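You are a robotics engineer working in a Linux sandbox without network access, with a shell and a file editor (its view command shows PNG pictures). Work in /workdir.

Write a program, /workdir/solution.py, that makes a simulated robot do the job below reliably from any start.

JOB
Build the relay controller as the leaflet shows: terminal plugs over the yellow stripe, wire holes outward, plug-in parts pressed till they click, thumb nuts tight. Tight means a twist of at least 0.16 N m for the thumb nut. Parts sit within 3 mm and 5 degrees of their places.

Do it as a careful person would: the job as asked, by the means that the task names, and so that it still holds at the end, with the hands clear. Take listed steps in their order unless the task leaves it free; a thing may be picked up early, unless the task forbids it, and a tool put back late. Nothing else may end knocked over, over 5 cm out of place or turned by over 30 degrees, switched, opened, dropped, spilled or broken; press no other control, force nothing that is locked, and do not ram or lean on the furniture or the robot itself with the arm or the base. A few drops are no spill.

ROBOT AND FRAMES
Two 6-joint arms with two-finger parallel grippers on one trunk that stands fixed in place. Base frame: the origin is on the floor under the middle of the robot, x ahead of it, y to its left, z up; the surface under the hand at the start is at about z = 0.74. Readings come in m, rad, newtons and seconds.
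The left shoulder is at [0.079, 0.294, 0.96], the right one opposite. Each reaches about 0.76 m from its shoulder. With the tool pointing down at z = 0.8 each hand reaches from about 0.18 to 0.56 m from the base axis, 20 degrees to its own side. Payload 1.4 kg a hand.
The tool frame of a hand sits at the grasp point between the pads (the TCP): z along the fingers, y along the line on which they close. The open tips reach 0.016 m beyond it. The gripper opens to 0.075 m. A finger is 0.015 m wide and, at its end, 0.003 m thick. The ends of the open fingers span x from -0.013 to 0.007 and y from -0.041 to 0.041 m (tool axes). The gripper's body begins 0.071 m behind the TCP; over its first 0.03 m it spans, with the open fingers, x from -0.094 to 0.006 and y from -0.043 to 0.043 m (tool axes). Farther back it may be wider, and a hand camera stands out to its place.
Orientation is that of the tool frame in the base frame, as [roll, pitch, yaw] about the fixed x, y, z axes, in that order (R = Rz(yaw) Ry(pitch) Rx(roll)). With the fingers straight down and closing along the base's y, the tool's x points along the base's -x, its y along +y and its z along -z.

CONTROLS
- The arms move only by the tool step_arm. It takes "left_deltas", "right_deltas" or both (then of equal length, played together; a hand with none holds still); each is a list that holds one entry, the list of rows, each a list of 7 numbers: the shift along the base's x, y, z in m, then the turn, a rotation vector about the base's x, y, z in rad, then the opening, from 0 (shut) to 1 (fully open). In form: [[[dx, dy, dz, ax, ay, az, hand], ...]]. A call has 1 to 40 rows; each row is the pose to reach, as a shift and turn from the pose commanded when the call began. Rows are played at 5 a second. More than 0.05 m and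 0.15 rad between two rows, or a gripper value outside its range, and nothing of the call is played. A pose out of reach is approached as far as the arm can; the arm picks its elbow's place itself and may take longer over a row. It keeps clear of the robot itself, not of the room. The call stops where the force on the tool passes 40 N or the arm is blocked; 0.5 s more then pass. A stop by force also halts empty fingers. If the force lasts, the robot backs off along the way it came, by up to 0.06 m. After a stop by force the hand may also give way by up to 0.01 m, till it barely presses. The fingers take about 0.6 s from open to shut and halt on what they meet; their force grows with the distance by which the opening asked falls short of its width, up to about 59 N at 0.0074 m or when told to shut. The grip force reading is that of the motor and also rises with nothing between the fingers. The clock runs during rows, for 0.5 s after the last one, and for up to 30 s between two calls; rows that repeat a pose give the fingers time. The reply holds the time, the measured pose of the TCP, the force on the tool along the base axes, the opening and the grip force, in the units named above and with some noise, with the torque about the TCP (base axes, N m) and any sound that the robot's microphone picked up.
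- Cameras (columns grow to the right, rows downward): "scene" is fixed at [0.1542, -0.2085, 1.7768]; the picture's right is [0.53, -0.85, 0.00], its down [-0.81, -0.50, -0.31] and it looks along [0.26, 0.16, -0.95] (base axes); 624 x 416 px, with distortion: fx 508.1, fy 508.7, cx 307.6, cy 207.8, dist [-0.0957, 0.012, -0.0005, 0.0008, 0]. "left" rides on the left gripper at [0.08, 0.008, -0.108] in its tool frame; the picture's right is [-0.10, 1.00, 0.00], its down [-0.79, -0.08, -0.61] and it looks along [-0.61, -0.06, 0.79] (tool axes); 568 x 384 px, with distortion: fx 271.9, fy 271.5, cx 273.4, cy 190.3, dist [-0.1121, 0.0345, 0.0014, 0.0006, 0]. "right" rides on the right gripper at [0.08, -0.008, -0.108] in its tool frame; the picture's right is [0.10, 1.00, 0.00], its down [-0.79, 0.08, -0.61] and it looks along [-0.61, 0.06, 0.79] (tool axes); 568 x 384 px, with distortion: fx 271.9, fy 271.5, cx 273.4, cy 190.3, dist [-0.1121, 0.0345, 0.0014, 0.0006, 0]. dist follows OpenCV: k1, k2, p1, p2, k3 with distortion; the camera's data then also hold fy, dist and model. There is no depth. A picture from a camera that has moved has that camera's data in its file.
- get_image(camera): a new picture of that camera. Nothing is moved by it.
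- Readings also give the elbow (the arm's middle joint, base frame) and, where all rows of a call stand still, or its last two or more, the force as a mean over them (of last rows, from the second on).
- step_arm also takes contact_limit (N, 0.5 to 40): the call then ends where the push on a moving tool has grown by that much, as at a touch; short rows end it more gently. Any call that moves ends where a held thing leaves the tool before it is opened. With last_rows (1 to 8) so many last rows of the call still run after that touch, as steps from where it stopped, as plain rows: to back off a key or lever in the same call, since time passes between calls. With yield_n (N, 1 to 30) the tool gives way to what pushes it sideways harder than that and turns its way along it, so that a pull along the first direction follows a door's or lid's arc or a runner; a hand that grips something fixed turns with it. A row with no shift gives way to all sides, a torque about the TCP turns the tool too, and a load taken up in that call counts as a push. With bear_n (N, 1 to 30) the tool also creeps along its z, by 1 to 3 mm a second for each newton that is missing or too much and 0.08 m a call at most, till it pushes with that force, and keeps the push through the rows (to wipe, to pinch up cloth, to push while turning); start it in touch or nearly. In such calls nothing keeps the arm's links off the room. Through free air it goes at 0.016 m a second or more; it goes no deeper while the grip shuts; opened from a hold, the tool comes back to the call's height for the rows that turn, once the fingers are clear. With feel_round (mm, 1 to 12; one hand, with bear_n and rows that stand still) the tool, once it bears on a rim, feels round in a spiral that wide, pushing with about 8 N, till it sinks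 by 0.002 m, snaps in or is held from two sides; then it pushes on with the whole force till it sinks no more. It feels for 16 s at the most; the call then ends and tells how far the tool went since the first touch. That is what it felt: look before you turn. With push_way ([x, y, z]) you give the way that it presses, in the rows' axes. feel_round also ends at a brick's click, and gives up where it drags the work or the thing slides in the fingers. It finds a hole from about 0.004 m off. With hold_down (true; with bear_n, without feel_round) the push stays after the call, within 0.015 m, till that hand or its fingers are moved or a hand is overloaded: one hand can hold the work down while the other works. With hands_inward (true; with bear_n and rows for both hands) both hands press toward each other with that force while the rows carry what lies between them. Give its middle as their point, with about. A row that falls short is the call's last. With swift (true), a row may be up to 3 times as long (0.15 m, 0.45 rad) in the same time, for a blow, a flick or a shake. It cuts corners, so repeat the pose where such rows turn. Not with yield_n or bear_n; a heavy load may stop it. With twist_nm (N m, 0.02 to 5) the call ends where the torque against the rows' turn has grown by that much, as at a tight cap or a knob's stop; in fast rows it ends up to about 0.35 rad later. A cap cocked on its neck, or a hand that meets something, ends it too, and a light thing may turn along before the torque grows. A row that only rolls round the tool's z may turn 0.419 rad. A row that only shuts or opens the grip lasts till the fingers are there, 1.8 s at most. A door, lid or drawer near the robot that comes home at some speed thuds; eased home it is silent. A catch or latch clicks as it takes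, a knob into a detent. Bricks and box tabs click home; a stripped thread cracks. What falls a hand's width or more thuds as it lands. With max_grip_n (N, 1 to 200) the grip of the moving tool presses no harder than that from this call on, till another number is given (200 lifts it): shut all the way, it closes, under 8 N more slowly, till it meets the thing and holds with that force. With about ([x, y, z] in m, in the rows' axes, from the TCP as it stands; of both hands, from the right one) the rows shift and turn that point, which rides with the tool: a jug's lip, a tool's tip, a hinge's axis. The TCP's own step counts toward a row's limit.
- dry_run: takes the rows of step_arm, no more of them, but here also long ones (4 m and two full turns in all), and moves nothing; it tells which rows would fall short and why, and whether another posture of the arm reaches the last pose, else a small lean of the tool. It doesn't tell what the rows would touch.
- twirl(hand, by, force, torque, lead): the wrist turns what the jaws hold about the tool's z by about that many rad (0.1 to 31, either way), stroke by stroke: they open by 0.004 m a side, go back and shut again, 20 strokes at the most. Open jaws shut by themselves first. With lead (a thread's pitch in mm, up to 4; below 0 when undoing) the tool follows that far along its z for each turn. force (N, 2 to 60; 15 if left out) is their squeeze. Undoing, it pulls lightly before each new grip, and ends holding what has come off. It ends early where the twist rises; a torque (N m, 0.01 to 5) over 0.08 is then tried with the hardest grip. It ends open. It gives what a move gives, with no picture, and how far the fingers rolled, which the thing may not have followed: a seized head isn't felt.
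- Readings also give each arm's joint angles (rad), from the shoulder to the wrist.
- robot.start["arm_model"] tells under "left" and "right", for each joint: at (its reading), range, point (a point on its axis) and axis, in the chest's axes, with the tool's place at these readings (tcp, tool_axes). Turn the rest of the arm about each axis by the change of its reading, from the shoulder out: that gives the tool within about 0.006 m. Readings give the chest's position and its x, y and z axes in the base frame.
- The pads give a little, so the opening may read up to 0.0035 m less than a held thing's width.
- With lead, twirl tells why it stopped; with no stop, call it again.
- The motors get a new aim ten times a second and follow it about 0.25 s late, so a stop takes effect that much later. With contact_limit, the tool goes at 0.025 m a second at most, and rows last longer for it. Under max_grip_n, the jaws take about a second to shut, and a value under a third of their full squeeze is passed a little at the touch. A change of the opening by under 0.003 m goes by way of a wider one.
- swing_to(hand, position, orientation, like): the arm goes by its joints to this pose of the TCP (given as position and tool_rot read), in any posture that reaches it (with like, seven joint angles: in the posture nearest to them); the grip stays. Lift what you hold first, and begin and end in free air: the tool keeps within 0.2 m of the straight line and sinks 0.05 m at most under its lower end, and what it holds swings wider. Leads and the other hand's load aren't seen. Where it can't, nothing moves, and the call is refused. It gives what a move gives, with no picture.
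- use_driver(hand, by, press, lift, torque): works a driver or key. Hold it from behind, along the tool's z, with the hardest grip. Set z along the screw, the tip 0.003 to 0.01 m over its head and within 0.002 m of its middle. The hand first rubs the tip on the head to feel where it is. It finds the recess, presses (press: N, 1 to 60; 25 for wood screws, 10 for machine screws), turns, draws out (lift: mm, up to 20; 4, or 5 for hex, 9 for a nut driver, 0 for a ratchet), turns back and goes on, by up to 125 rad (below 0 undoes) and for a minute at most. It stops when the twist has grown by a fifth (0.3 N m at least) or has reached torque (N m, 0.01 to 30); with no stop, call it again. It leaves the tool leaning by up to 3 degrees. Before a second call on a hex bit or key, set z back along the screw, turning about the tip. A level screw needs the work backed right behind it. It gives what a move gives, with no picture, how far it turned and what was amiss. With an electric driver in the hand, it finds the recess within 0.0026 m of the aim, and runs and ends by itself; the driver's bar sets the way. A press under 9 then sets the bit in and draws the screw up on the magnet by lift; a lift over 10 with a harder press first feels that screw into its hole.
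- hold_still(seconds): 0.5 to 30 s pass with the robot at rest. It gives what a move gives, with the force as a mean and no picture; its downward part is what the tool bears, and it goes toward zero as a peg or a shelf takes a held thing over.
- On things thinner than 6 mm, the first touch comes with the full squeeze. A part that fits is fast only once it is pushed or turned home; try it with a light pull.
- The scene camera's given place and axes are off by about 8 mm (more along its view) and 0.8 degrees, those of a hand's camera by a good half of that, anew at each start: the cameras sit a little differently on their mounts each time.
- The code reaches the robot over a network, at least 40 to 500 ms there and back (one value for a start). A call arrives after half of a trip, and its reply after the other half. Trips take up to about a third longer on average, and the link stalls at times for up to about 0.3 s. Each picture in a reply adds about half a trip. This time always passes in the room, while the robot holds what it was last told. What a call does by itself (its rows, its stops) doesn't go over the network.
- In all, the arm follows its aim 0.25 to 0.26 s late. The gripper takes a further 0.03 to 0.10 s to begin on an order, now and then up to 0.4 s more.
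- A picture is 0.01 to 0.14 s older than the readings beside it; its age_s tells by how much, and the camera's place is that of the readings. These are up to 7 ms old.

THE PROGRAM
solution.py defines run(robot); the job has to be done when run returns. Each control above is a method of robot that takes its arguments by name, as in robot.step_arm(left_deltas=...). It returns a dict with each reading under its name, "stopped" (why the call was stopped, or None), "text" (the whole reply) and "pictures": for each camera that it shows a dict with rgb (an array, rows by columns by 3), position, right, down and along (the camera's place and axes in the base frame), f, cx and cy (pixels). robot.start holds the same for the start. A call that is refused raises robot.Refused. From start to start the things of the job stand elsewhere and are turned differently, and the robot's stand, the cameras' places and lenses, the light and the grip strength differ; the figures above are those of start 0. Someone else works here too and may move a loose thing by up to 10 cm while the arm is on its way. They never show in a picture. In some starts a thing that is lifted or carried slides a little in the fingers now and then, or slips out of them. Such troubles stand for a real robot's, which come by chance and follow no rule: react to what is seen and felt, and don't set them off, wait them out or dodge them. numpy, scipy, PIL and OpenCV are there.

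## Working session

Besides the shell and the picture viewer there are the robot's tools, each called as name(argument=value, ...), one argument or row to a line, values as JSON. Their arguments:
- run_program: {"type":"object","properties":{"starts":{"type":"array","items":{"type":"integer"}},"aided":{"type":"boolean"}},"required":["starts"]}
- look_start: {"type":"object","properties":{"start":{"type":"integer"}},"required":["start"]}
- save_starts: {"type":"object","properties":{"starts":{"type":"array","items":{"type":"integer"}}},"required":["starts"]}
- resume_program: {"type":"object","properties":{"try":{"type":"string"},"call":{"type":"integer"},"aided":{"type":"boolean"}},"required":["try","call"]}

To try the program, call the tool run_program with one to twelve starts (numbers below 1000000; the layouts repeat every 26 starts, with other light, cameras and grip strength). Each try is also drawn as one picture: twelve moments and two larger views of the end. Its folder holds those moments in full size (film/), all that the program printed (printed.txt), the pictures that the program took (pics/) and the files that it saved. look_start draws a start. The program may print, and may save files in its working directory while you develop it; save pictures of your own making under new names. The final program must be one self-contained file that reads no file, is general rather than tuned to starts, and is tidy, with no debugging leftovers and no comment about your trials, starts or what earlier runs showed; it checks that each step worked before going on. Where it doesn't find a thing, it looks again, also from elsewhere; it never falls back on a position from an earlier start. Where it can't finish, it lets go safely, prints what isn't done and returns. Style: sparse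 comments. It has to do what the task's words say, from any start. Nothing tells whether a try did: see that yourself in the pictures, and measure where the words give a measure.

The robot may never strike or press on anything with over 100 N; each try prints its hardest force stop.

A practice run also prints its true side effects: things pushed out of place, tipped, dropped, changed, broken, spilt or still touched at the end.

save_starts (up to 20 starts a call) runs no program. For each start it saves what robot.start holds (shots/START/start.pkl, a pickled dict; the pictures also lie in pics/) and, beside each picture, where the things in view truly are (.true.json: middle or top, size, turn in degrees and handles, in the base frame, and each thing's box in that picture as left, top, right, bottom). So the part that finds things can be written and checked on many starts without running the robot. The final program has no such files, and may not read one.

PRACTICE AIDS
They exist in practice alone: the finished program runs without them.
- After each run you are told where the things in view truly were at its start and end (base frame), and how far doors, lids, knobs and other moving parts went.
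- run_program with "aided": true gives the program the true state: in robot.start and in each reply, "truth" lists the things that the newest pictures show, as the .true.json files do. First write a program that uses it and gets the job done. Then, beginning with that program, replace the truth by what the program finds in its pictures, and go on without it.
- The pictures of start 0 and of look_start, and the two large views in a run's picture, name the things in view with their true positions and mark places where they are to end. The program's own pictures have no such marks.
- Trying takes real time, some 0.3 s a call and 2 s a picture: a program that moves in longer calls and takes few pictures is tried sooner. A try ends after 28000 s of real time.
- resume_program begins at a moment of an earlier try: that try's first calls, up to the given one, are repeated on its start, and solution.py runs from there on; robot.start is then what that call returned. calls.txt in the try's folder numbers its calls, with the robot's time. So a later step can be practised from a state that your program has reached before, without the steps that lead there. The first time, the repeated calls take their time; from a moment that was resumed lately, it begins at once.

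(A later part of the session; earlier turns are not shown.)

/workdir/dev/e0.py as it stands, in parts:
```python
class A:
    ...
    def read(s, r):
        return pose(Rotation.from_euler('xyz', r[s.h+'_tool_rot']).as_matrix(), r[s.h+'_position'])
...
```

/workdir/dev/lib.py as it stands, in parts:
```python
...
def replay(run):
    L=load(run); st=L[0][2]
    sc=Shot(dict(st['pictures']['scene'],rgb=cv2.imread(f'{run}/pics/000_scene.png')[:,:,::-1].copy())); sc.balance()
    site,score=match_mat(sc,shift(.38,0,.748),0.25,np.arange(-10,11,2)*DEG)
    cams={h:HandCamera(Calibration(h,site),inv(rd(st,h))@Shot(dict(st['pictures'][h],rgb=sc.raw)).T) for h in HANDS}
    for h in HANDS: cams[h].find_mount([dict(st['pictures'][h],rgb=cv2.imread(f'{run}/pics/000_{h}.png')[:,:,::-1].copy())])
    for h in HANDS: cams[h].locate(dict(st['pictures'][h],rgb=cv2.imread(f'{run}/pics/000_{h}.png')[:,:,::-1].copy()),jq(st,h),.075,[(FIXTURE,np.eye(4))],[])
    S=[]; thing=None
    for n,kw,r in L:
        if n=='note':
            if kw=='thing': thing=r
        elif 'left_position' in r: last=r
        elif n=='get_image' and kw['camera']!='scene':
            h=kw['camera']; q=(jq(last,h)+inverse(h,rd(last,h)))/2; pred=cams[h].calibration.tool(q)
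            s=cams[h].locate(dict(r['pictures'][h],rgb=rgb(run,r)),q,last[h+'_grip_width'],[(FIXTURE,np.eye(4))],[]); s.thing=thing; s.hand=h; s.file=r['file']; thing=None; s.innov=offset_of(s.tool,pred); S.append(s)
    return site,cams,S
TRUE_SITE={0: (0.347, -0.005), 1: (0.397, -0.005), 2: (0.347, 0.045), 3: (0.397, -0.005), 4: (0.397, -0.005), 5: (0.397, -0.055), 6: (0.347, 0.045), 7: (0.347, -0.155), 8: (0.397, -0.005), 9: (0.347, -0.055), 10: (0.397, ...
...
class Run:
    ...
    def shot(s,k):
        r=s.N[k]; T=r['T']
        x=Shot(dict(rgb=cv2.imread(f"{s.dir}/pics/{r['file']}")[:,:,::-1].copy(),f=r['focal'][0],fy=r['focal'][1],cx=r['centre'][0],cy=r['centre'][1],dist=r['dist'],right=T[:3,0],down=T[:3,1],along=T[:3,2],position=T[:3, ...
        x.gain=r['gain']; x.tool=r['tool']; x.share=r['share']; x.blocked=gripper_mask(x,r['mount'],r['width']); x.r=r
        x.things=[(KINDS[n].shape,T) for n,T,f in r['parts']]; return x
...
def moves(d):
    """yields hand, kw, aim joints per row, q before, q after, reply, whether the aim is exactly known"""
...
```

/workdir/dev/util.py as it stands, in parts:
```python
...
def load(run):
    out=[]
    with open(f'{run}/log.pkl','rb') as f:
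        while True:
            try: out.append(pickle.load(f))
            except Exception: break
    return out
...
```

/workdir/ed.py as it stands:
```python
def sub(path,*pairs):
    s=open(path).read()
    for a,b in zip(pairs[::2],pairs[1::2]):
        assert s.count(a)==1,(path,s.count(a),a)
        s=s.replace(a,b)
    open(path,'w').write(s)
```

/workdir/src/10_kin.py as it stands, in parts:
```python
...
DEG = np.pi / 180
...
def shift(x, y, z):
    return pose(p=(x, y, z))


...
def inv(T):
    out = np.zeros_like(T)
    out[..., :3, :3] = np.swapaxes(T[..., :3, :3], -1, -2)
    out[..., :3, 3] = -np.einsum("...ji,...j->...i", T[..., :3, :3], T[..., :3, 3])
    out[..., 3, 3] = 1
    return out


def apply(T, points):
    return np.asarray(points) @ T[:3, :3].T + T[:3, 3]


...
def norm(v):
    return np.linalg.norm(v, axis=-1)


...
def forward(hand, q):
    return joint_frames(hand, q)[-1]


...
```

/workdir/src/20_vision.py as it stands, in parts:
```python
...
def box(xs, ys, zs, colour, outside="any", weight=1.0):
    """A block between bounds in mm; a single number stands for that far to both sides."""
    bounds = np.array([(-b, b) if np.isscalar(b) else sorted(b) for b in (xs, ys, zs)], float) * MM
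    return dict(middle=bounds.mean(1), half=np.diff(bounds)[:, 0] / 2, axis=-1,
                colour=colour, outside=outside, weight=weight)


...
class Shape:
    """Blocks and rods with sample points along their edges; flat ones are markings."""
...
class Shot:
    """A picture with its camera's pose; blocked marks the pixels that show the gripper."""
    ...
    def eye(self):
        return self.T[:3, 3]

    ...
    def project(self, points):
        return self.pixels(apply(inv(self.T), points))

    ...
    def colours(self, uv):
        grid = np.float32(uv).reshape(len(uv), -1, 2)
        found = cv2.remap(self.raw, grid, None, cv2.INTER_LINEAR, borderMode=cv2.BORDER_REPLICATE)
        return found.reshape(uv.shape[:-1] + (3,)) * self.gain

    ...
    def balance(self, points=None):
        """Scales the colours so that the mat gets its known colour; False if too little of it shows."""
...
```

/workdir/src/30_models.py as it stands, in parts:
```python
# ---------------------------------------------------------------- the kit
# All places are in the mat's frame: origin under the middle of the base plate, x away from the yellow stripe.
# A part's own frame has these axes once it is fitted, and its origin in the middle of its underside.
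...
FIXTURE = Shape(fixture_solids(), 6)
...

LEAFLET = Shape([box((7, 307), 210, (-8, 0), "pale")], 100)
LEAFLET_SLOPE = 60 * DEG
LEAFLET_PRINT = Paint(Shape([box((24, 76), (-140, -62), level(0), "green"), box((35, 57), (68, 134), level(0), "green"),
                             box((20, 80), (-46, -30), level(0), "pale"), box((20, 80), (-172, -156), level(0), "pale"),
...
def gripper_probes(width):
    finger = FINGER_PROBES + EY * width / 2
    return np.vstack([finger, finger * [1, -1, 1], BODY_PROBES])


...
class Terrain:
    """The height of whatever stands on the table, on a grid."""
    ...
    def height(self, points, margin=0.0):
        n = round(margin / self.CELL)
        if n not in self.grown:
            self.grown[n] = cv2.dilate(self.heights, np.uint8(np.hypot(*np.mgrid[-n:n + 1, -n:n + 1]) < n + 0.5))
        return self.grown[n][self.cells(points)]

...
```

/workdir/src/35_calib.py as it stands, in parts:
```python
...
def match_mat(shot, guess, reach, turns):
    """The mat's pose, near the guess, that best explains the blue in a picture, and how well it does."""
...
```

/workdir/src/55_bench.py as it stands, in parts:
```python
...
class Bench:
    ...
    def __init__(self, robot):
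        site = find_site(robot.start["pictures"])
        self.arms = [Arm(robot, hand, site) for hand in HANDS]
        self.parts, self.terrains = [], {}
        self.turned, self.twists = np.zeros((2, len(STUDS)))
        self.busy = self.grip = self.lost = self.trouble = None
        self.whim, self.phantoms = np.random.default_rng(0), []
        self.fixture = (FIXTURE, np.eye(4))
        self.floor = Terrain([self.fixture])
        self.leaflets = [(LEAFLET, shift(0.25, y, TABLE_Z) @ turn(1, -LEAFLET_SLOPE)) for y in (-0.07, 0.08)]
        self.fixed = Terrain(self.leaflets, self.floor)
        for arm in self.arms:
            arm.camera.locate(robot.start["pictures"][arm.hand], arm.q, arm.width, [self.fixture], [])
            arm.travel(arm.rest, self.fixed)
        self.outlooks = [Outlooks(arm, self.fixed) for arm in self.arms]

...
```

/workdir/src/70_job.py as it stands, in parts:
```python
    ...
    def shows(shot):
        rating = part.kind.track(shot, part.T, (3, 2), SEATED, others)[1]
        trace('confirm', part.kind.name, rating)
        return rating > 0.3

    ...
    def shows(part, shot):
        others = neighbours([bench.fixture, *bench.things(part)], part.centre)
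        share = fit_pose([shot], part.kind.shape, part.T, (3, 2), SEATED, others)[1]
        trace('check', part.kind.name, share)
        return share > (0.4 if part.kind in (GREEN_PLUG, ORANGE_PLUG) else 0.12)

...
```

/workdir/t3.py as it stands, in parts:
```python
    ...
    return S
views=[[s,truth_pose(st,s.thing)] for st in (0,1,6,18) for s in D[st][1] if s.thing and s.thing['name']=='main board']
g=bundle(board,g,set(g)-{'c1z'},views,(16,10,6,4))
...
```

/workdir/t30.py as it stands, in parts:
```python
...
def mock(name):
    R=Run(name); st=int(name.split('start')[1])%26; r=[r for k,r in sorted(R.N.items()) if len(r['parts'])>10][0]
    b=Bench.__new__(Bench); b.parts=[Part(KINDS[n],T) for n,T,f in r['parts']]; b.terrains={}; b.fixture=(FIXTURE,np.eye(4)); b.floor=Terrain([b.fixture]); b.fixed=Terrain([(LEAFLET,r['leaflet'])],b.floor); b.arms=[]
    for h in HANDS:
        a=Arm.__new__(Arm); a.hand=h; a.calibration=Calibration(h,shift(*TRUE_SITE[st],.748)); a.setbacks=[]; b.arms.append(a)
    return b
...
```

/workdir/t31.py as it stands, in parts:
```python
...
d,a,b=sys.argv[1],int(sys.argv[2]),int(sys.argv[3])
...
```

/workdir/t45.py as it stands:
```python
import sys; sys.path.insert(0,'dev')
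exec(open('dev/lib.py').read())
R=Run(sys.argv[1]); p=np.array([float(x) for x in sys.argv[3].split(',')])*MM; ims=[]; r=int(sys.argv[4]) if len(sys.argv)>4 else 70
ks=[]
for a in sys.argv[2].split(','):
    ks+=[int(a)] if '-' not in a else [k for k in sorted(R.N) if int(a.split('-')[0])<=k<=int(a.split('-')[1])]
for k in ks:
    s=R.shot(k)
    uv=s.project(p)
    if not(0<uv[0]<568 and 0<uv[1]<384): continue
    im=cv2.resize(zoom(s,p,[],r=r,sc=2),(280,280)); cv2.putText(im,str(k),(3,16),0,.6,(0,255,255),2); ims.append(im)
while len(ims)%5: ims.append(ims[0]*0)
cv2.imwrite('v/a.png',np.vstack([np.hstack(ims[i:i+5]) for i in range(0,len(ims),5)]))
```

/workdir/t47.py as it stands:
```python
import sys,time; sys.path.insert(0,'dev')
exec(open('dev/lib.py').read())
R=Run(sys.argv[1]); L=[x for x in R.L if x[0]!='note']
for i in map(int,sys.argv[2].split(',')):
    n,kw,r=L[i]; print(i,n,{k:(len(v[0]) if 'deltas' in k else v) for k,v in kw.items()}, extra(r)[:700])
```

View /workdir/v/a.png

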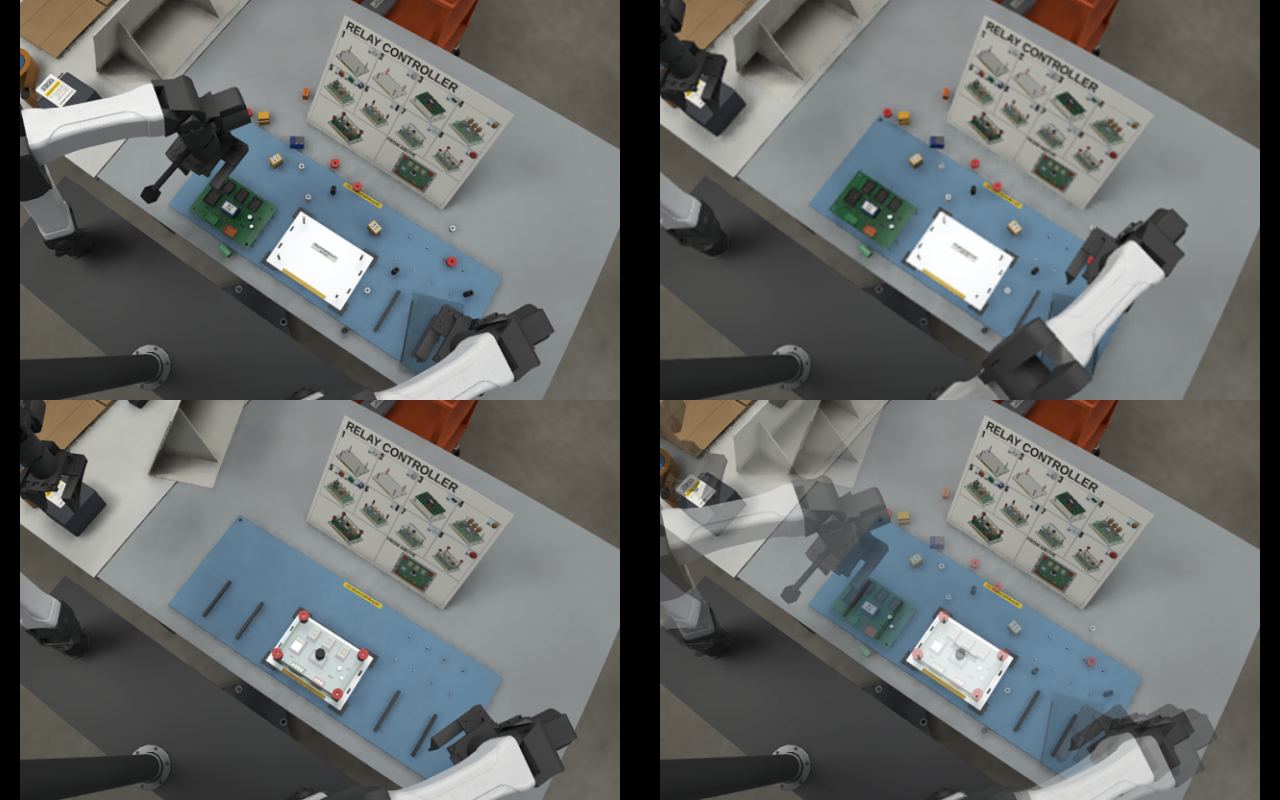

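```bash
cd /workdir; cat t31.py; python t31.py 020_start171 764 782 | cut -c1-200; python - <<'E'
import cv2,glob,numpy as np
ims={}
for d in sorted(glob.glob('runs/01[459]_*')+glob.glob('runs/020_*')):
    f=glob.glob(d+'/film/00_*')
    if f: ims[int(d.split('start')[1])%26]=cv2.imread(f[0])
out=[]
for k in sorted(ims):
    i=cv2.resize(ims[k],(384,240),interpolation=cv2.INTER_AREA); cv2.putText(i,str(k),(15,230),0,.8,(0,255,255),2); out.append(i)
while len(out)%5: out.append(0*out[0])
cv2.imwrite('v/a.png',np.vstack([np.hstack(out[i:i+5]) for i in range(0,len(out),5)]))
E
```

```text
exec(open('dev/lib.py').read())
import sys
d,a,b=sys.argv[1],int(sys.argv[2]),int(sys.argv[3])
for i,h,kw,A,q0,q1,r,ok in moves(glob.glob('runs/'+d)[0]):
    if a<=i<=b:
        print(i,h,len(A),{k:v for k,v in kw.items() if 'delt' not in k},np.array(r[h+'_position'])*1e3,r[h+'_ft_force'],r[h+'_moment'],r[h+'_grip_width'],'lag',(A[-1]-q1)*1e3,extra(r)[:150])
        if len(sys.argv)>4 and i==int(sys.argv[4]): print(q0); print(A); print(forward(h,A)[:,:3,3]*1e3)
    if i>b: break
765 right 2 {} [290.6 -68.9 830.2] [-0.1, -0.1, 0.6] [0.0, 0.0, -0.04] 0.0442 lag [-0.69  0.34 -0.05  0.1   0.42 -2.7 ] 
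767 right 17 {} [ 269.7 -470.6  979.2] [0.4, 0.1, -2.3] [-0.03, -0.06, 0.01] 0.0442 lag [ -3.17 -16.14  -6.89   4.23  -4.53   7.73] 
770 left 11 {} [560.3 261.1 835.4] [-10.1, 2.3, 0.4] [-0.02, 0.02, -0.07] 0.0748 lag [ -4.74  15.94  -3.18 -15.73   4.55  -7.52] 
773 left 21 {} [513.9 264.3 832.9] [1.4, -1.0, 0.6] [0.09, 0.02, 0.03] 0.0748 lag [ 3.32 11.49 -6.61  9.51 -7.8   6.46] 
776 left 15 {} [561.1 217.7 788.4] [-3.7, 0.8, 2.1] [-0.05, 0.02, -0.05] 0.0453 lag [ -4.07  12.75   6.39 -16.72  11.39  -5.11] 
778 left 5 {} [564.4 218.7 761.3] [1.0, 0.1, 1.7] [-0.04, 0.06, -0.03] 0.0453 lag [  1.33  11.47  15.32 -16.39   7.32   4.54] 
780 left 4 {'max_grip_n': 6} [564.8 219.1 761.1] [2.7, -0.1, -0.7] [-0.01, 0.02, 0.01] 0.0264 lag [-2.05  0.11 -2.67  3.34  3.67  0.02] 
781 left 4 {'max_grip_n': 6} [564.7 218.4 761.1] [-0.4, -0.3, 0.1] [0.0, 0.02, 0.02] 0.0233 lag [ 1.71 -0.03  0.06 -0.04 -0.25  0.67] 
782 left 4 {'max_grip_n': 6} [564.7 218.4 761.1] [0.3, -0.3, 0.4] [-0.01, 0.02, -0.03] 0.0233 lag [-0. -0.  0.  0. -0.  0.] 
```

View /workdir/v/a.png

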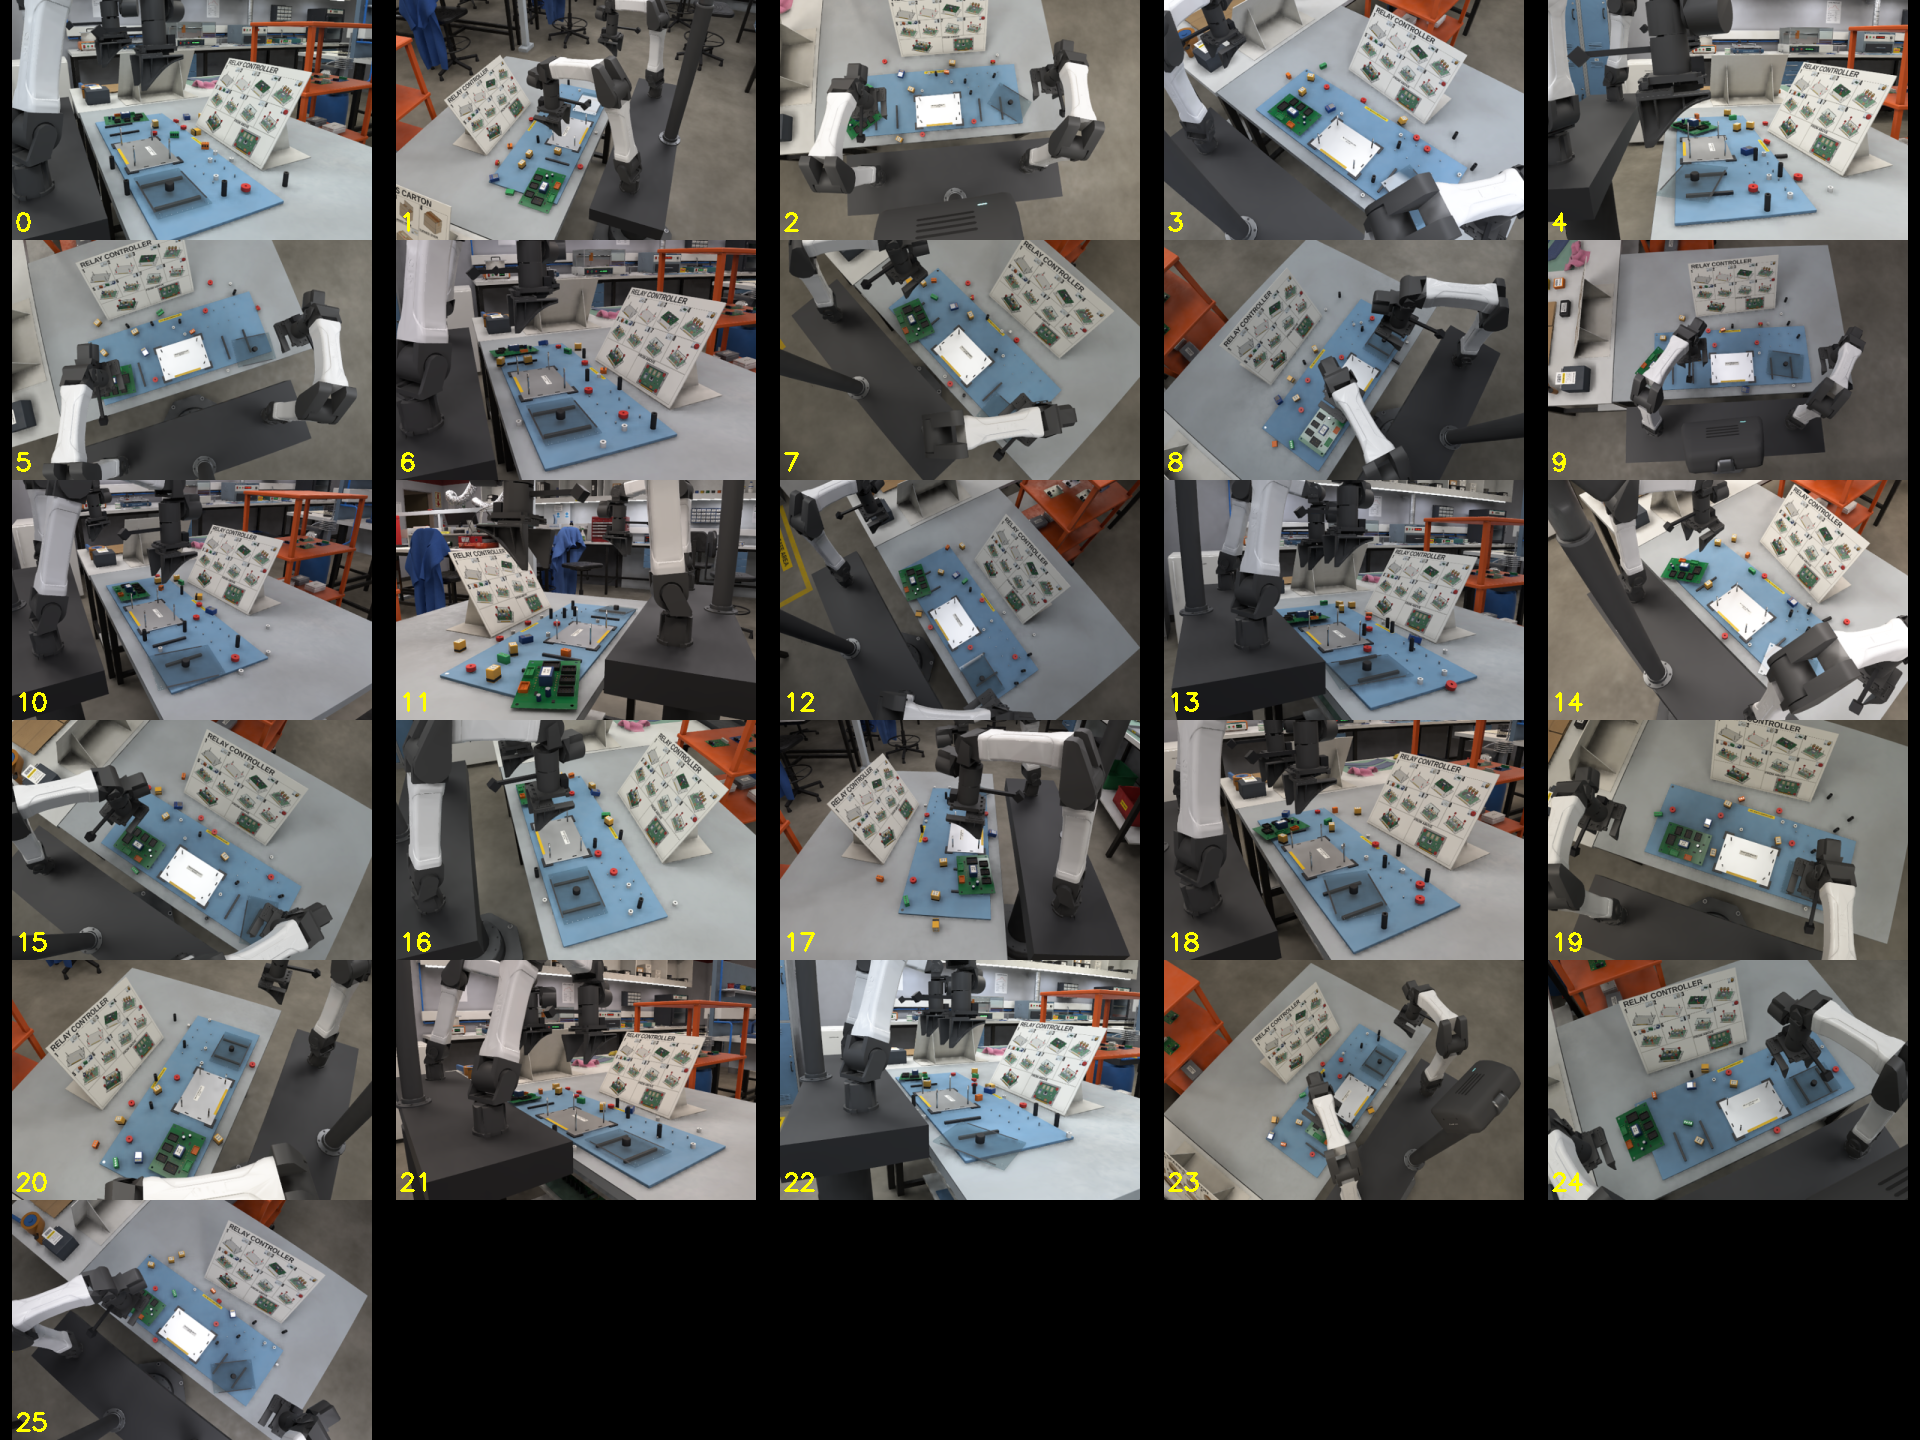

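```bash
cd /workdir; python - <<'E'
import sys,json; sys.path.insert(0,'dev')
exec(open('dev/lib.py').read())
for st in range(26):
    seen={}
    for f in glob.glob(f'shots/{st}/**/*.true.json',recursive=True):
        j=json.load(open(f)); j=j if isinstance(j,list) else j.get('things',j)
        for t in j:
            n=t.get('name','')
            if not any(w in n for w in('spacer','relay','nut','plug','module','main board','cover','base plate')): seen[n]=t
    print(st,TRUE_SITE[st],[(n,list(np.round(np.array(t['centre'])-[*TRUE_SITE[st],.748],3).astype(float)).__repr__().replace('np.float64',''),t['size'],t['yaw']) for n,t in seen.items()])
E
```

```text
0 (0.347, -0.005) []
1 (0.397, -0.005) []
2 (0.347, 0.045) []
3 (0.397, -0.005) []
4 (0.397, -0.005) []
5 (0.397, -0.055) []
6 (0.347, 0.045) []
7 (0.347, -0.155) []
8 (0.397, -0.005) []
9 (0.347, -0.055) []
10 (0.397, -0.055) []
11 (0.347, 0.045) []
12 (0.397, -0.105) []
13 (0.347, -0.055) []
14 (0.347, 0.045) []
15 (0.347, -0.155) []
16 (0.447, -0.055) []
17 (0.347, -0.105) []
18 (0.397, -0.055) []
19 (0.397, -0.005) []
20 (0.397, -0.055) []
21 (0.397, -0.155) []
22 (0.397, -0.005) []
23 (0.347, -0.105) []
24 (0.347, -0.105) []
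25 (0.397, -0.005) []
```

```bash
cd /workdir; cat > t51.py <<'E'
import sys,json; sys.path.insert(0,'dev')
exec(open('dev/lib.py').read())
out=[]
for d in sorted(glob.glob('runs/019_*')+glob.glob('runs/020_*')):
    R=Run(d[5:]); st=R.L[0][2]; k=int(d.split('start')[1])%26
    P=np.array([(x,y,-.008) for x in np.arange(0,.5,.05) for y in (.6,.68,.75)])
    sc=Shot(dict(st['pictures']['scene'],rgb=cv2.imread(f'{d}/pics/000_scene.png')[:,:,::-1].copy())); sc.balance()
    site,_=match_mat(sc,shift(.38,0,.748),0.25,np.arange(-10,11,2)*DEG); sc.T=inv(site)@sc.T
    S=[sc]+[R.shot(j) for j in sorted(R.N)[:16]]
    s=max(S,key=lambda s:(s.shows(s.project(P))*(apply(inv(s.T),P)[:,2]>0)).mean())
    X,Y=np.meshgrid(np.arange(.7,-.2,-.003),np.arange(1.0,.3,-.003),indexing='ij')
    im=np.clip(s.colours(s.project(np.stack([X,Y,0*X-.008],-1)))*220,0,255).astype(np.uint8)[:,:,::-1].copy()
    for x in np.arange(-.1,.7,.1):
        for y in np.arange(.4,1,.1): cv2.circle(im,(int((1-y)/.003),int((.7-x)/.003)),2,(0,0,255) if abs(y-.6)>.01 and abs(x)>.01 else (0,255,255),-1)
    cv2.putText(im,str(k),(5,20),0,.6,(0,255,255),2); out.append(im)
cv2.imwrite('v/a.png',np.vstack([np.hstack(out[i:i+8]) for i in range(0,len(out),8)]))
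E
python t51.py
```

```text
(no output)
```

View /workdir/v/a.png

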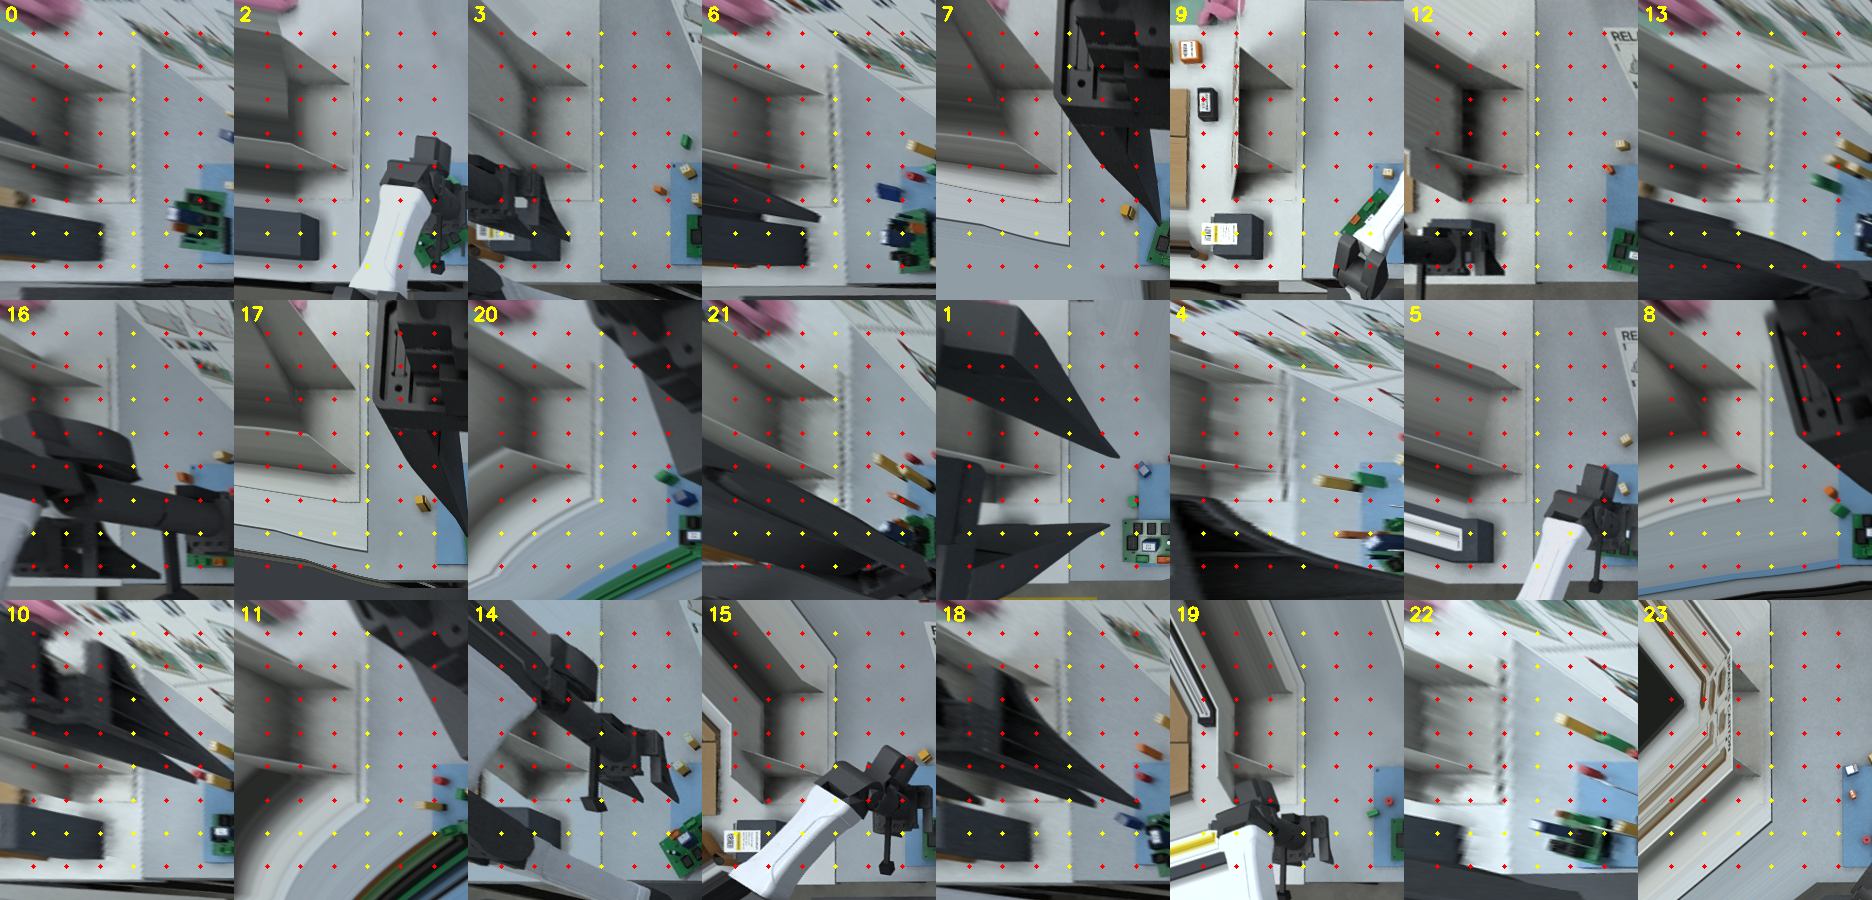

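```bash
cd /workdir; cat > t52.py <<'E'
import sys,json; sys.path.insert(0,'dev')
exec(open('dev/lib.py').read())
pr=gripper_probes(.075)
for d in sum([sorted(glob.glob('runs/'+a)) for a in sys.argv[1:]],[]):
    k=int(d.split('start')[1])%26; site=np.array([*TRUE_SITE[k],.748]); out=[]
    for i,h,kw,A,q0,q1,r,ok in moves(d):
        if h!='left': continue
        T=forward(h,np.vstack([q0,A])); W=pr@np.swapaxes(T[:,:3,:3],1,2)+T[:,None,:3,3]-site
        g=np.stack([.09-W[...,0],.62-W[...,1],W[...,2]-.26],-1); dist=np.where(g.max(-1)>0,norm(np.maximum(g,0)),g.max(-1))
        out.append((round(float(dist.min())*1e3),i))
    print(d[5:],k,TRUE_SITE[k],sorted(out)[:5])
E
python t52.py '020*' '019*'
```

```text
020_start157 1 (0.397, -0.005) [(7, 395), (8, 393), (8, 397), (8, 398), (8, 399)]
020_start160 4 (0.397, -0.005) [(78, 255), (84, 252), (87, 929), (101, 341), (101, 367)]
020_start161 5 (0.397, -0.055) [(43, 28), (47, 25), (71, 620), (89, 516), (101, 378)]
020_start164 8 (0.397, -0.005) [(24, 282), (38, 279), (48, 34), (49, 508), (54, 31)]
020_start166 10 (0.397, -0.055) [(70, 811), (83, 571), (90, 184), (107, 31), (108, 412)]
020_start167 11 (0.347, 0.045) [(50, 31), (53, 28), (72, 25), (120, 557), (137, 560)]
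020_start170 14 (0.347, 0.045) [(41, 13), (43, 16), (60, 275), (61, 278), (99, 246)]
020_start171 15 (0.347, -0.155) [(-15, 770), (1, 246), (5, 862), (14, 947), (14, 951)]
020_start174 18 (0.397, -0.055) [(63, 697), (78, 398), (81, 255), (84, 28), (96, 343)]
020_start175 19 (0.397, -0.005) [(98, 529), (111, 336), (122, 532), (124, 940), (128, 759)]
020_start178 22 (0.397, -0.005) [(98, 364), (104, 246), (105, 249), (109, 594), (126, 189)]
020_start179 23 (0.347, -0.105) [(8, 569), (14, 393), (29, 225), (45, 601), (45, 928)]
019_start130 0 (0.347, -0.005) [(69, 223), (71, 226), (72, 31), (77, 28), (101, 786)]
019_start132 2 (0.347, 0.045) [(50, 19), (52, 22), (95, 16), (129, 197), (130, 200)]
019_start133 3 (0.397, -0.005) [(-1, 330), (4, 333), (6, 341), (7, 343), (8, 345)]
019_start136 6 (0.347, 0.045) [(16, 22), (18, 25), (61, 415), (63, 418), (95, 421)]
019_start137 7 (0.347, -0.155) [(-2, 916), (0, 180), (1, 1027), (3, 292), (16, 446)]
019_start139 9 (0.347, -0.055) [(50, 181), (59, 324), (61, 16), (62, 13), (69, 637)]
019_start142 12 (0.397, -0.105) [(42, 321), (59, 10), (60, 13), (71, 7), (73, 982)]
019_start143 13 (0.347, -0.055) [(52, 158), (58, 814), (61, 16), (62, 19), (72, 372)]
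019_start146 16 (0.447, -0.055) [(55, 16), (60, 13), (62, 348), (67, 345), (84, 829)]
019_start147 17 (0.347, -0.105) [(-12, 346), (-12, 354), (-11, 348), (-10, 349), (-10, 350)]
019_start150 20 (0.397, -0.055) [(66, 29), (73, 294), (80, 407), (81, 404), (82, 734)]
019_start151 21 (0.397, -0.155) [(-24, 13), (-22, 16), (8, 264), (20, 295), (23, 298)]
```

```bash
cd /workdir; python - <<'E'
from ed import sub
sub('src/30_models.py',
'''

LEAFLET = Shape(''','''
# Room that is left to the things on the next table.
NEXT_TABLE = Shape([box((70, 620), (600, 640), (-8, 275), "any"), box((-150, 70), (630, 640), (-8, 100), "any")], 100)
LEAFLET = Shape(''')
sub('src/55_bench.py','''Terrain([self.fixture])''','''Terrain([self.fixture, (NEXT_TABLE, np.eye(4))])''')
sub('t30.py','Terrain([b.fixture])','Terrain([b.fixture,(NEXT_TABLE,np.eye(4))])')
E
python - <<'E'
import sys,json; sys.path.insert(0,'dev')
exec(open('dev/lib.py').read())
t=Terrain([(FIXTURE,np.eye(4)),(NEXT_TABLE,np.eye(4))])
print(t.height(np.array([[.2,.59,0],[.2,.61,0],[.2,.8,0],[0,.62,0],[0,.8,0],[.7,.8,0],[-.3,.8,0]])))
E
python t30.py '019*' '014_start2[45]' 2>&1 | cut -c1-250 > /tmp/o1 & python t30.py '020*' 2>&1 | cut -c1-250; wait; cat /tmp/o1
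```

```text
[-0.01  0.28  0.28 -0.01  0.1  -0.01 -0.01]
tart157 19: O(224,179) 14/13  G(96,405) 13/9  T(219,-26) 8/8  T(220,290) 26/25  
tart160 20: L(223,-93) 8/12  T(213,27) 9/8  
tart161 20: G(231,35) 14/15  T(298,-228) 8/8  
tart164 19: S(157,202) 22/22  R(230,148) 19/15  O(116,407) 11/10  G(54,365) 18/14  L(-113,-189) 11/22  
tart166 20: S(321,-258) 9/9  R(230,66) 14/13  
tart167 20: 
tart170 20: S(225,-157) 2/3  O(231,200) 11/11  L(224,-250) 6/10  T(-118,-38) 1/3  
tart171 20: R(230,327) 9/8  O(352,276) 22/22  
tart174 20: S(215,43) 8/8  O(227,326) 12/12  
tart175 20: O(225,94) 16/12  L(348,-241) 10/8  
tart178 20: R(227,90) 13/13  
tart179 20: R(-116,-7) 11/10  R(225,293) 18/15  
tart130 20: R(226,93) 11/11  
tart132 20: T(-107,81) 2/4  T(219,-284) 25/25  
tart133 20: R(216,-100) 12/14  O(118,415) 11/10  T(214,79) 7/7  
tart136 20: O(223,12) 15/14  
tart137 20: S(225,-62) 11/11  R(56,420) 10/10  O(141,345) 18/14  T(213,168) 26/26  
tart139 20: P(-113,-56) 13/15  T(221,-160) 25/25  
tart142 20: S(284,-251) 7/7  R(-121,126) 10/9  G(156,150) 17/16  L(-145,-181) 22/22  
tart143 20: O(220,153) 11/11  
tart146 20: S(244,-358) 8/8  R(193,24) 5/8  P(218,229) 8/7  
tart147 20: S(195,-396) 11/11  R(75,424) 10/10  P(-112,-18) 1/4  
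tart150 20: 
tart151 20: R(177,403) 3/5  P(200,-52) 1/3  
```

```bash
cd /workdir; sed -n 171,187p runs/020_start171/trace.txt | cut -c1-170; python t47.py 020_start171 383,385,387; echo; grep -B12 -A8 CUT runs/020_start161/trace.txt | cut -c1-200; echo;  grep -B3 -A4 CUT runs/020_start157/trace.txt | cut -c1-200; grep sought runs/020_start1{57,64,67,75,79}/trace.txt | cut -c1-260
```

```text
 366  653.5 413 ==== green plug left 1.928 0.011 <-107.5 199.2 -8.0 | -0.0 -0.0 170.5> <-105.2 198.8 17.7 | 180.0 -15.0 170.5>
 369  661.4 417 track 0.578 1.337 [0.6 -0.0 -0.8 0.0 0.0 -0.1]
 370  664.3 417 down [0.2 1.1 -0.1]
 371  664.3 419 track 0.483 1.339 [0.1 -0.3 -1.4 0.0 0.0 0.1]
 371  664.3 419 miss [0.5 1.4 -0.8]
 375  672.4 419 gripped 31.000 31.800
 376  672.4 424 sense 0.502 1.124 True [0.8 -0.0 -1.2 -0.0 -0.1 0.0] <-106.9 200.4 -8.0 | -0.3 0.1 170.3>
 376  672.4 424 goal <-49.5 28.0 21.6 | 0.0 0.0 0.0> 1.608 <-22.0 152.0 0.0 | -0.0 -0.0 -135.0> 4.466
 379  680.7 427 sense 0.682 0.960 False [-0.0 0.1 0.1 -0.0 0.1 -0.0] <-50.5 26.4 46.0 | -0.1 0.1 -0.1>
 381  684.4 429 sense 0.689 0.958 False [-0.0 -0.2 -0.0 0.0 -0.1 -0.1] <-50.0 24.9 36.2 | -0.3 0.2 0.0>
 381  684.4 429 over [-0.5 -3.1 8.2 -0.3 0.2 0.0]
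 382  687.7 429 dive 0 [0.0 0.0] [0.0 0.0] [0.7 1.6 -5.7]
 383  689.7 429 CUT None 5, 1.221] left joints allow a turn about the tool's z of: [0.0, 0.0] chest position: [-0.0001, 0.0001, 0.9599] chest axes: [[1.0, 0.0, 0.0001], [
 383  689.7 429 press 10 [-2.8 1.8 -2.5 0.2 0.7 -0.1] heard: snap
 385  692.9 429 CUT None .243] right_elbow: [0.106, -0.335, 1.221] left joints allow a turn about the tool's z of: [0.0, 0.0] chest position: [0.0, -0.0, 0.9599] chest ax
 387  696.0 429 CUT None .243] right_elbow: [0.106, -0.335, 1.221] left joints allow a turn about the tool's z of: [0.0, 0.0] chest position: [0.0, -0.0, 0.9599] chest ax
 394  708.0 443 inspect processor module 2 0.815 0.498 <218.1 214.8 -3.0 | 10.8 -6.8 124.2>
383 step_arm {'left_deltas': 11} left hand out of reach, approached as far as the arm can: row 5 (row 5: the arm would meet the robot's body; short by 0.004 m and 0.017 rad) / heard: snap
385 step_arm {'left_deltas': 3} left hand out of reach, approached as far as the arm can: row 2 (row 2: the arm would meet the robot's body; short by 0.003 m and 0.0 rad)
387 step_arm {'left_deltas': 2} left hand out of reach, approached as far as the arm can: row 1 (row 1: the arm would meet the robot's body; short by 0.017 m and 0.052 rad)

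 347  426.3 387 sense 0.430 0.411 True [1.2 0.3 -3.9 -0.0 -3.4 0.0] <271.4 318.8 -8.0 | 3.4 -0.0 -58.6>
 347  426.3 387 goal <38.0 -40.0 21.6 | 0.0 0.0 180.0> 2.353 <-22.0 -152.0 0.0 | -0.0 0.0 -135.0> 5.494
 350  431.5 390 sense 0.663 0.357 False [-0.6 0.4 0.5 0.0 -3.1 0.1] <39.1 -38.8 48.9 | 3.0 0.3 -180.0>
 352  434.3 392 sense 0.625 0.101 False [0.0 0.0 0.2 -0.0 -0.3 -0.0] <35.8 -38.9 33.5 | 0.1 -0.3 180.0>
 352  434.3 392 over [-2.2 1.1 5.5 -0.1 0.3 -0.0]
 353  436.5 392 dive 0 [0.0 0.0] [0.0 0.0] [0.1 -0.2 -3.5]
 354  439.4 392 press 10 [-0.4 -0.7 3.4 -0.2 -0.2 0.2] 
 355  439.4 395 sense 0.627 0.109 False [-0.7 0.5 -0.2 0.0 -1.8 0.1] <39.0 -39.4 25.4 | 2.0 0.2 -179.8>
 356  442.4 395 press 17 [1.2 0.4 3.4 -2.1 0.1 0.4] 
 357  442.4 397 sense 0.626 0.110 False [-0.4 0.3 -0.1 0.0 -1.2 0.1] <39.1 -39.6 25.7 | 3.4 -0.1 -179.8>
 358  445.8 397 press 24 [3.0 1.0 4.3 -3.8 0.4 0.4] 
 359  445.8 400 sense 0.608 0.109 False [-1.2 0.4 -0.3 0.0 -3.0 0.1] <39.5 -40.4 26.3 | 6.7 -0.4 -179.9>
 360  448.3 400 CUT stopped in row 9 (left hand): the arm was blocked; the commanded pose is now the measured one axes: [[1.0, 0.0001, 0.0001], [-0.0001, 1.0, -0.0001], [-0.0001, 0.0001, 1.0]] heard: 
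 360  448.3 400 press 30 [0.7 -1.0 3.1 -7.2 0.9 0.2] heard: snap
 370  459.6 411 check relay 0.686
 370  459.6 411 check relay 0.609
 370  459.6 411 check relay 0.640
 376  466.6 417 inspect orange plug 2 1.070 0.071 <98.9 -74.3 0.0 | 0.0 -0.0 17.2>
 382  475.8 424 inspect orange plug 3 1.032 0.046 <98.7 -74.5 0.0 | 0.0 0.0 15.7>
 385  478.9 427 inspect orange plug 4 1.024 0.089 <98.7 -74.6 0.0 | 0.0 -0.0 15.7>
 385  478.9 427 ==== orange plug right 0.240 0.011 <98.7 -74.6 0.0 | 0.0 -0.0 15.7> <98.7 -74.6 26.0 | -180.0 0.0 -74.3>

 523  721.3 573 check relay 0.607
 523  721.3 573 check orange plug 0.000
 523  721.3 573 check orange plug 0.000
 528  727.1 576 CUT None ht_elbow: [0.107, -0.3352, 1.2211] left joints allow a turn about the tool's z of: [1.571, 0.0] chest position: [-0.0001, -0.0001, 0.96] chest axes: [[1.0, 0.0, 0.0], [0.0, 1.
 528  727.1 576 MISHAP the left arm was held up: out of reach
 528  727.1 576 check orange plug 0.000
 528  727.1 576 check orange plug 0.000
 528  727.1 576 check orange plug 0.589
runs/020_start157/trace.txt: 488  672.0 536 sought processor module None 16 <186.0 370.6 0.0 | 0.0 -0.0 40.3>
runs/020_start164/trace.txt: 307  367.2 341 sought short spacer [0.2 0.2 0.0] 20 <314.9 -236.0 -8.0 | 0.0 -0.0 56.0>
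runs/020_start164/trace.txt: 530  623.3 574 sought relay None 16 <163.5 201.8 10.1 | -90.0 0.0 -90.3>
runs/020_start164/trace.txt: 915 1108.7 970 sought long spacer [-0.1 -0.2 0.0] 4 <-133.1 -199.5 -1.6 | 179.6 -90.0 0.0>
runs/020_start167/trace.txt: 738 1012.6 794 sought thumb nut [0.2 0.1 -0.0] 4 <223.6 -38.3 -8.0 | 0.0 -0.0 -176.6> <253.0 188.4 -8.0 | -0.0 -0.0 47.3>
runs/020_start175/trace.txt: 203  295.5 235 sought short spacer [0.2 -0.1 0.0] 4 <132.0 -126.1 0.0 | 0.0 -0.0 -54.7>
runs/020_start179/trace.txt: 323  510.8 364 sought relay [-0.1 -0.0 0.0] 20 <223.1 289.9 14.1 | 177.2 17.0 -135.3> <-109.1 6.4 2.1 | -90.0 -0.0 152.9>
```

```bash
cd /workdir; for d in runs/01[59]_* runs/020_*; do grep -E " (press|dive|====) " $d/trace.txt | awk -v d=$d '$4=="===="{k=$5} $4=="dive"{z=$NF} $4=="press"{ s=$0; if($5==10){if(line!="")print line; line=""; n=0} n++; line=line" | "$5":"$6" "$7" "$8" "$13; if($5==10){line=d" "$1" "k" dive "z line; if($13!=""){line=""}}} END{if(line!="")print line}'; done; grep -h "press 10.*snap" runs/01[59]_*/trace.txt runs/020_*/trace.txt | wc -l; grep -h -B1 "press 10.*snap" runs/01[59]_*/trace.txt runs/020_*/trace.txt | grep dive | awk '{print int(-$NF*2)/2}' | sort -n | uniq -c | tr '\n' ' '; python t47.py 020_start157 526,527,528; python t45.py 020_start157 0-62 186,370,9 50;cp v/a.png v/b.png; python t45.py 020_start164 0-62 155,203,15 50; python -c "
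import cv2,numpy as np; cv2.imwrite('v/a.png',np.vstack([cv2.imread('v/b.png'),cv2.imread('v/a.png')]))"
```

```text
runs/015_start1 297 orange dive -7.1] | 10:[-0.3 0.2 -0.9  | 17:[0.0 0.4 -1.2  | 24:[0.1 0.6 -1.1  | 30:[0.2 0.5 -1.2 
runs/019_start130 299 relay dive -3.6] | 10:[-1.6 -1.3 3.1  | 17:[-2.7 -2.7 3.5  | 24:[-8.5 2.6 -3.2  | 30:[-8.5 2.7 -3.2 
runs/019_start133 304 relay dive -3.3] | 10:[-0.3 -0.6 4.2  | 17:[-0.1 -1.0 5.1  | 24:[0.5 -2.4 5.2  | 30:[0.3 -1.7 5.0 
runs/020_start161 354 relay dive -3.5] | 10:[-0.4 -0.7 3.4  | 17:[1.2 0.4 3.4  | 24:[3.0 1.0 4.3  | 30:[0.7 -1.0 3.1 snap
runs/020_start175 386 orange dive -4.3] | 10:[0.6 -1.8 2.8  | 17:[1.4 -0.7 2.1  | 24:[1.5 -0.4 2.4  | 30:[0.8 0.2 2.7 
runs/020_start175 398 orange dive -4.9] | 10:[-0.5 -0.5 1.6  | 17:[0.2 -0.4 2.8  | 24:[-0.2 0.2 2.3  | 30:[-0.1 0.7 2.9 
runs/020_start175 410 orange dive -5.0] | 10:[-1.1 0.2 2.4  | 17:[1.1 1.7 2.9  | 24:[-0.1 1.1 2.9  | 30:[-1.0 1.4 2.8 
runs/020_start175 422 orange dive -5.0] | 10:[1.2 0.5 1.9  | 17:[2.5 1.4 3.0  | 24:[2.0 2.2 2.6  | 30:[0.8 2.5 2.8 
runs/020_start175 434 orange dive -5.0] | 10:[-2.1 -0.7 2.1  | 17:[-2.0 -0.7 3.1  | 24:[-2.2 -0.7 3.0  | 30:[-0.6 0.5 2.8 
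runs/020_start175 446 orange dive -4.4] | 10:[-1.2 1.0 2.4  | 17:[-2.8 1.5 3.4  | 24:[-2.0 2.0 2.8  | 30:[-2.5 1.9 2.2 
runs/020_start175 458 orange dive -4.7] | 10:[1.4 -1.8 2.3  | 17:[0.5 -1.8 3.0  | 24:[1.0 -1.2 2.4  | 30:[1.8 0.0 3.0 
runs/020_start175 470 orange dive -4.7] | 10:[-1.8 -3.1 1.7  | 17:[-0.3 -1.5 2.6  | 24:[-0.8 -1.2 2.8  | 30:[-1.3 -1.2 2.8 
runs/020_start175 482 orange dive -4.4] | 10:[0.9 2.5 2.2  | 17:[0.7 3.2 3.0  | 24:[1.8 3.9 3.5  | 30:[-0.2 2.9 3.0 
204
      1 2       1 2.5       1 3.5       6 4      16 4.5      52 5      46 5.5      42 6      17 6.5      14 7       3 7.5       2 8       1 8.5       1 10 526 get_image {'camera': 'left'} taken
527 dry_run {'left_deltas': 36} every row is in reach
528 step_arm {'left_deltas': 10} left hand out of reach, approached as far as the arm can: row 10 (row 10: the arm would meet the robot's body; short by 0.006 m and 0.0 rad)
```

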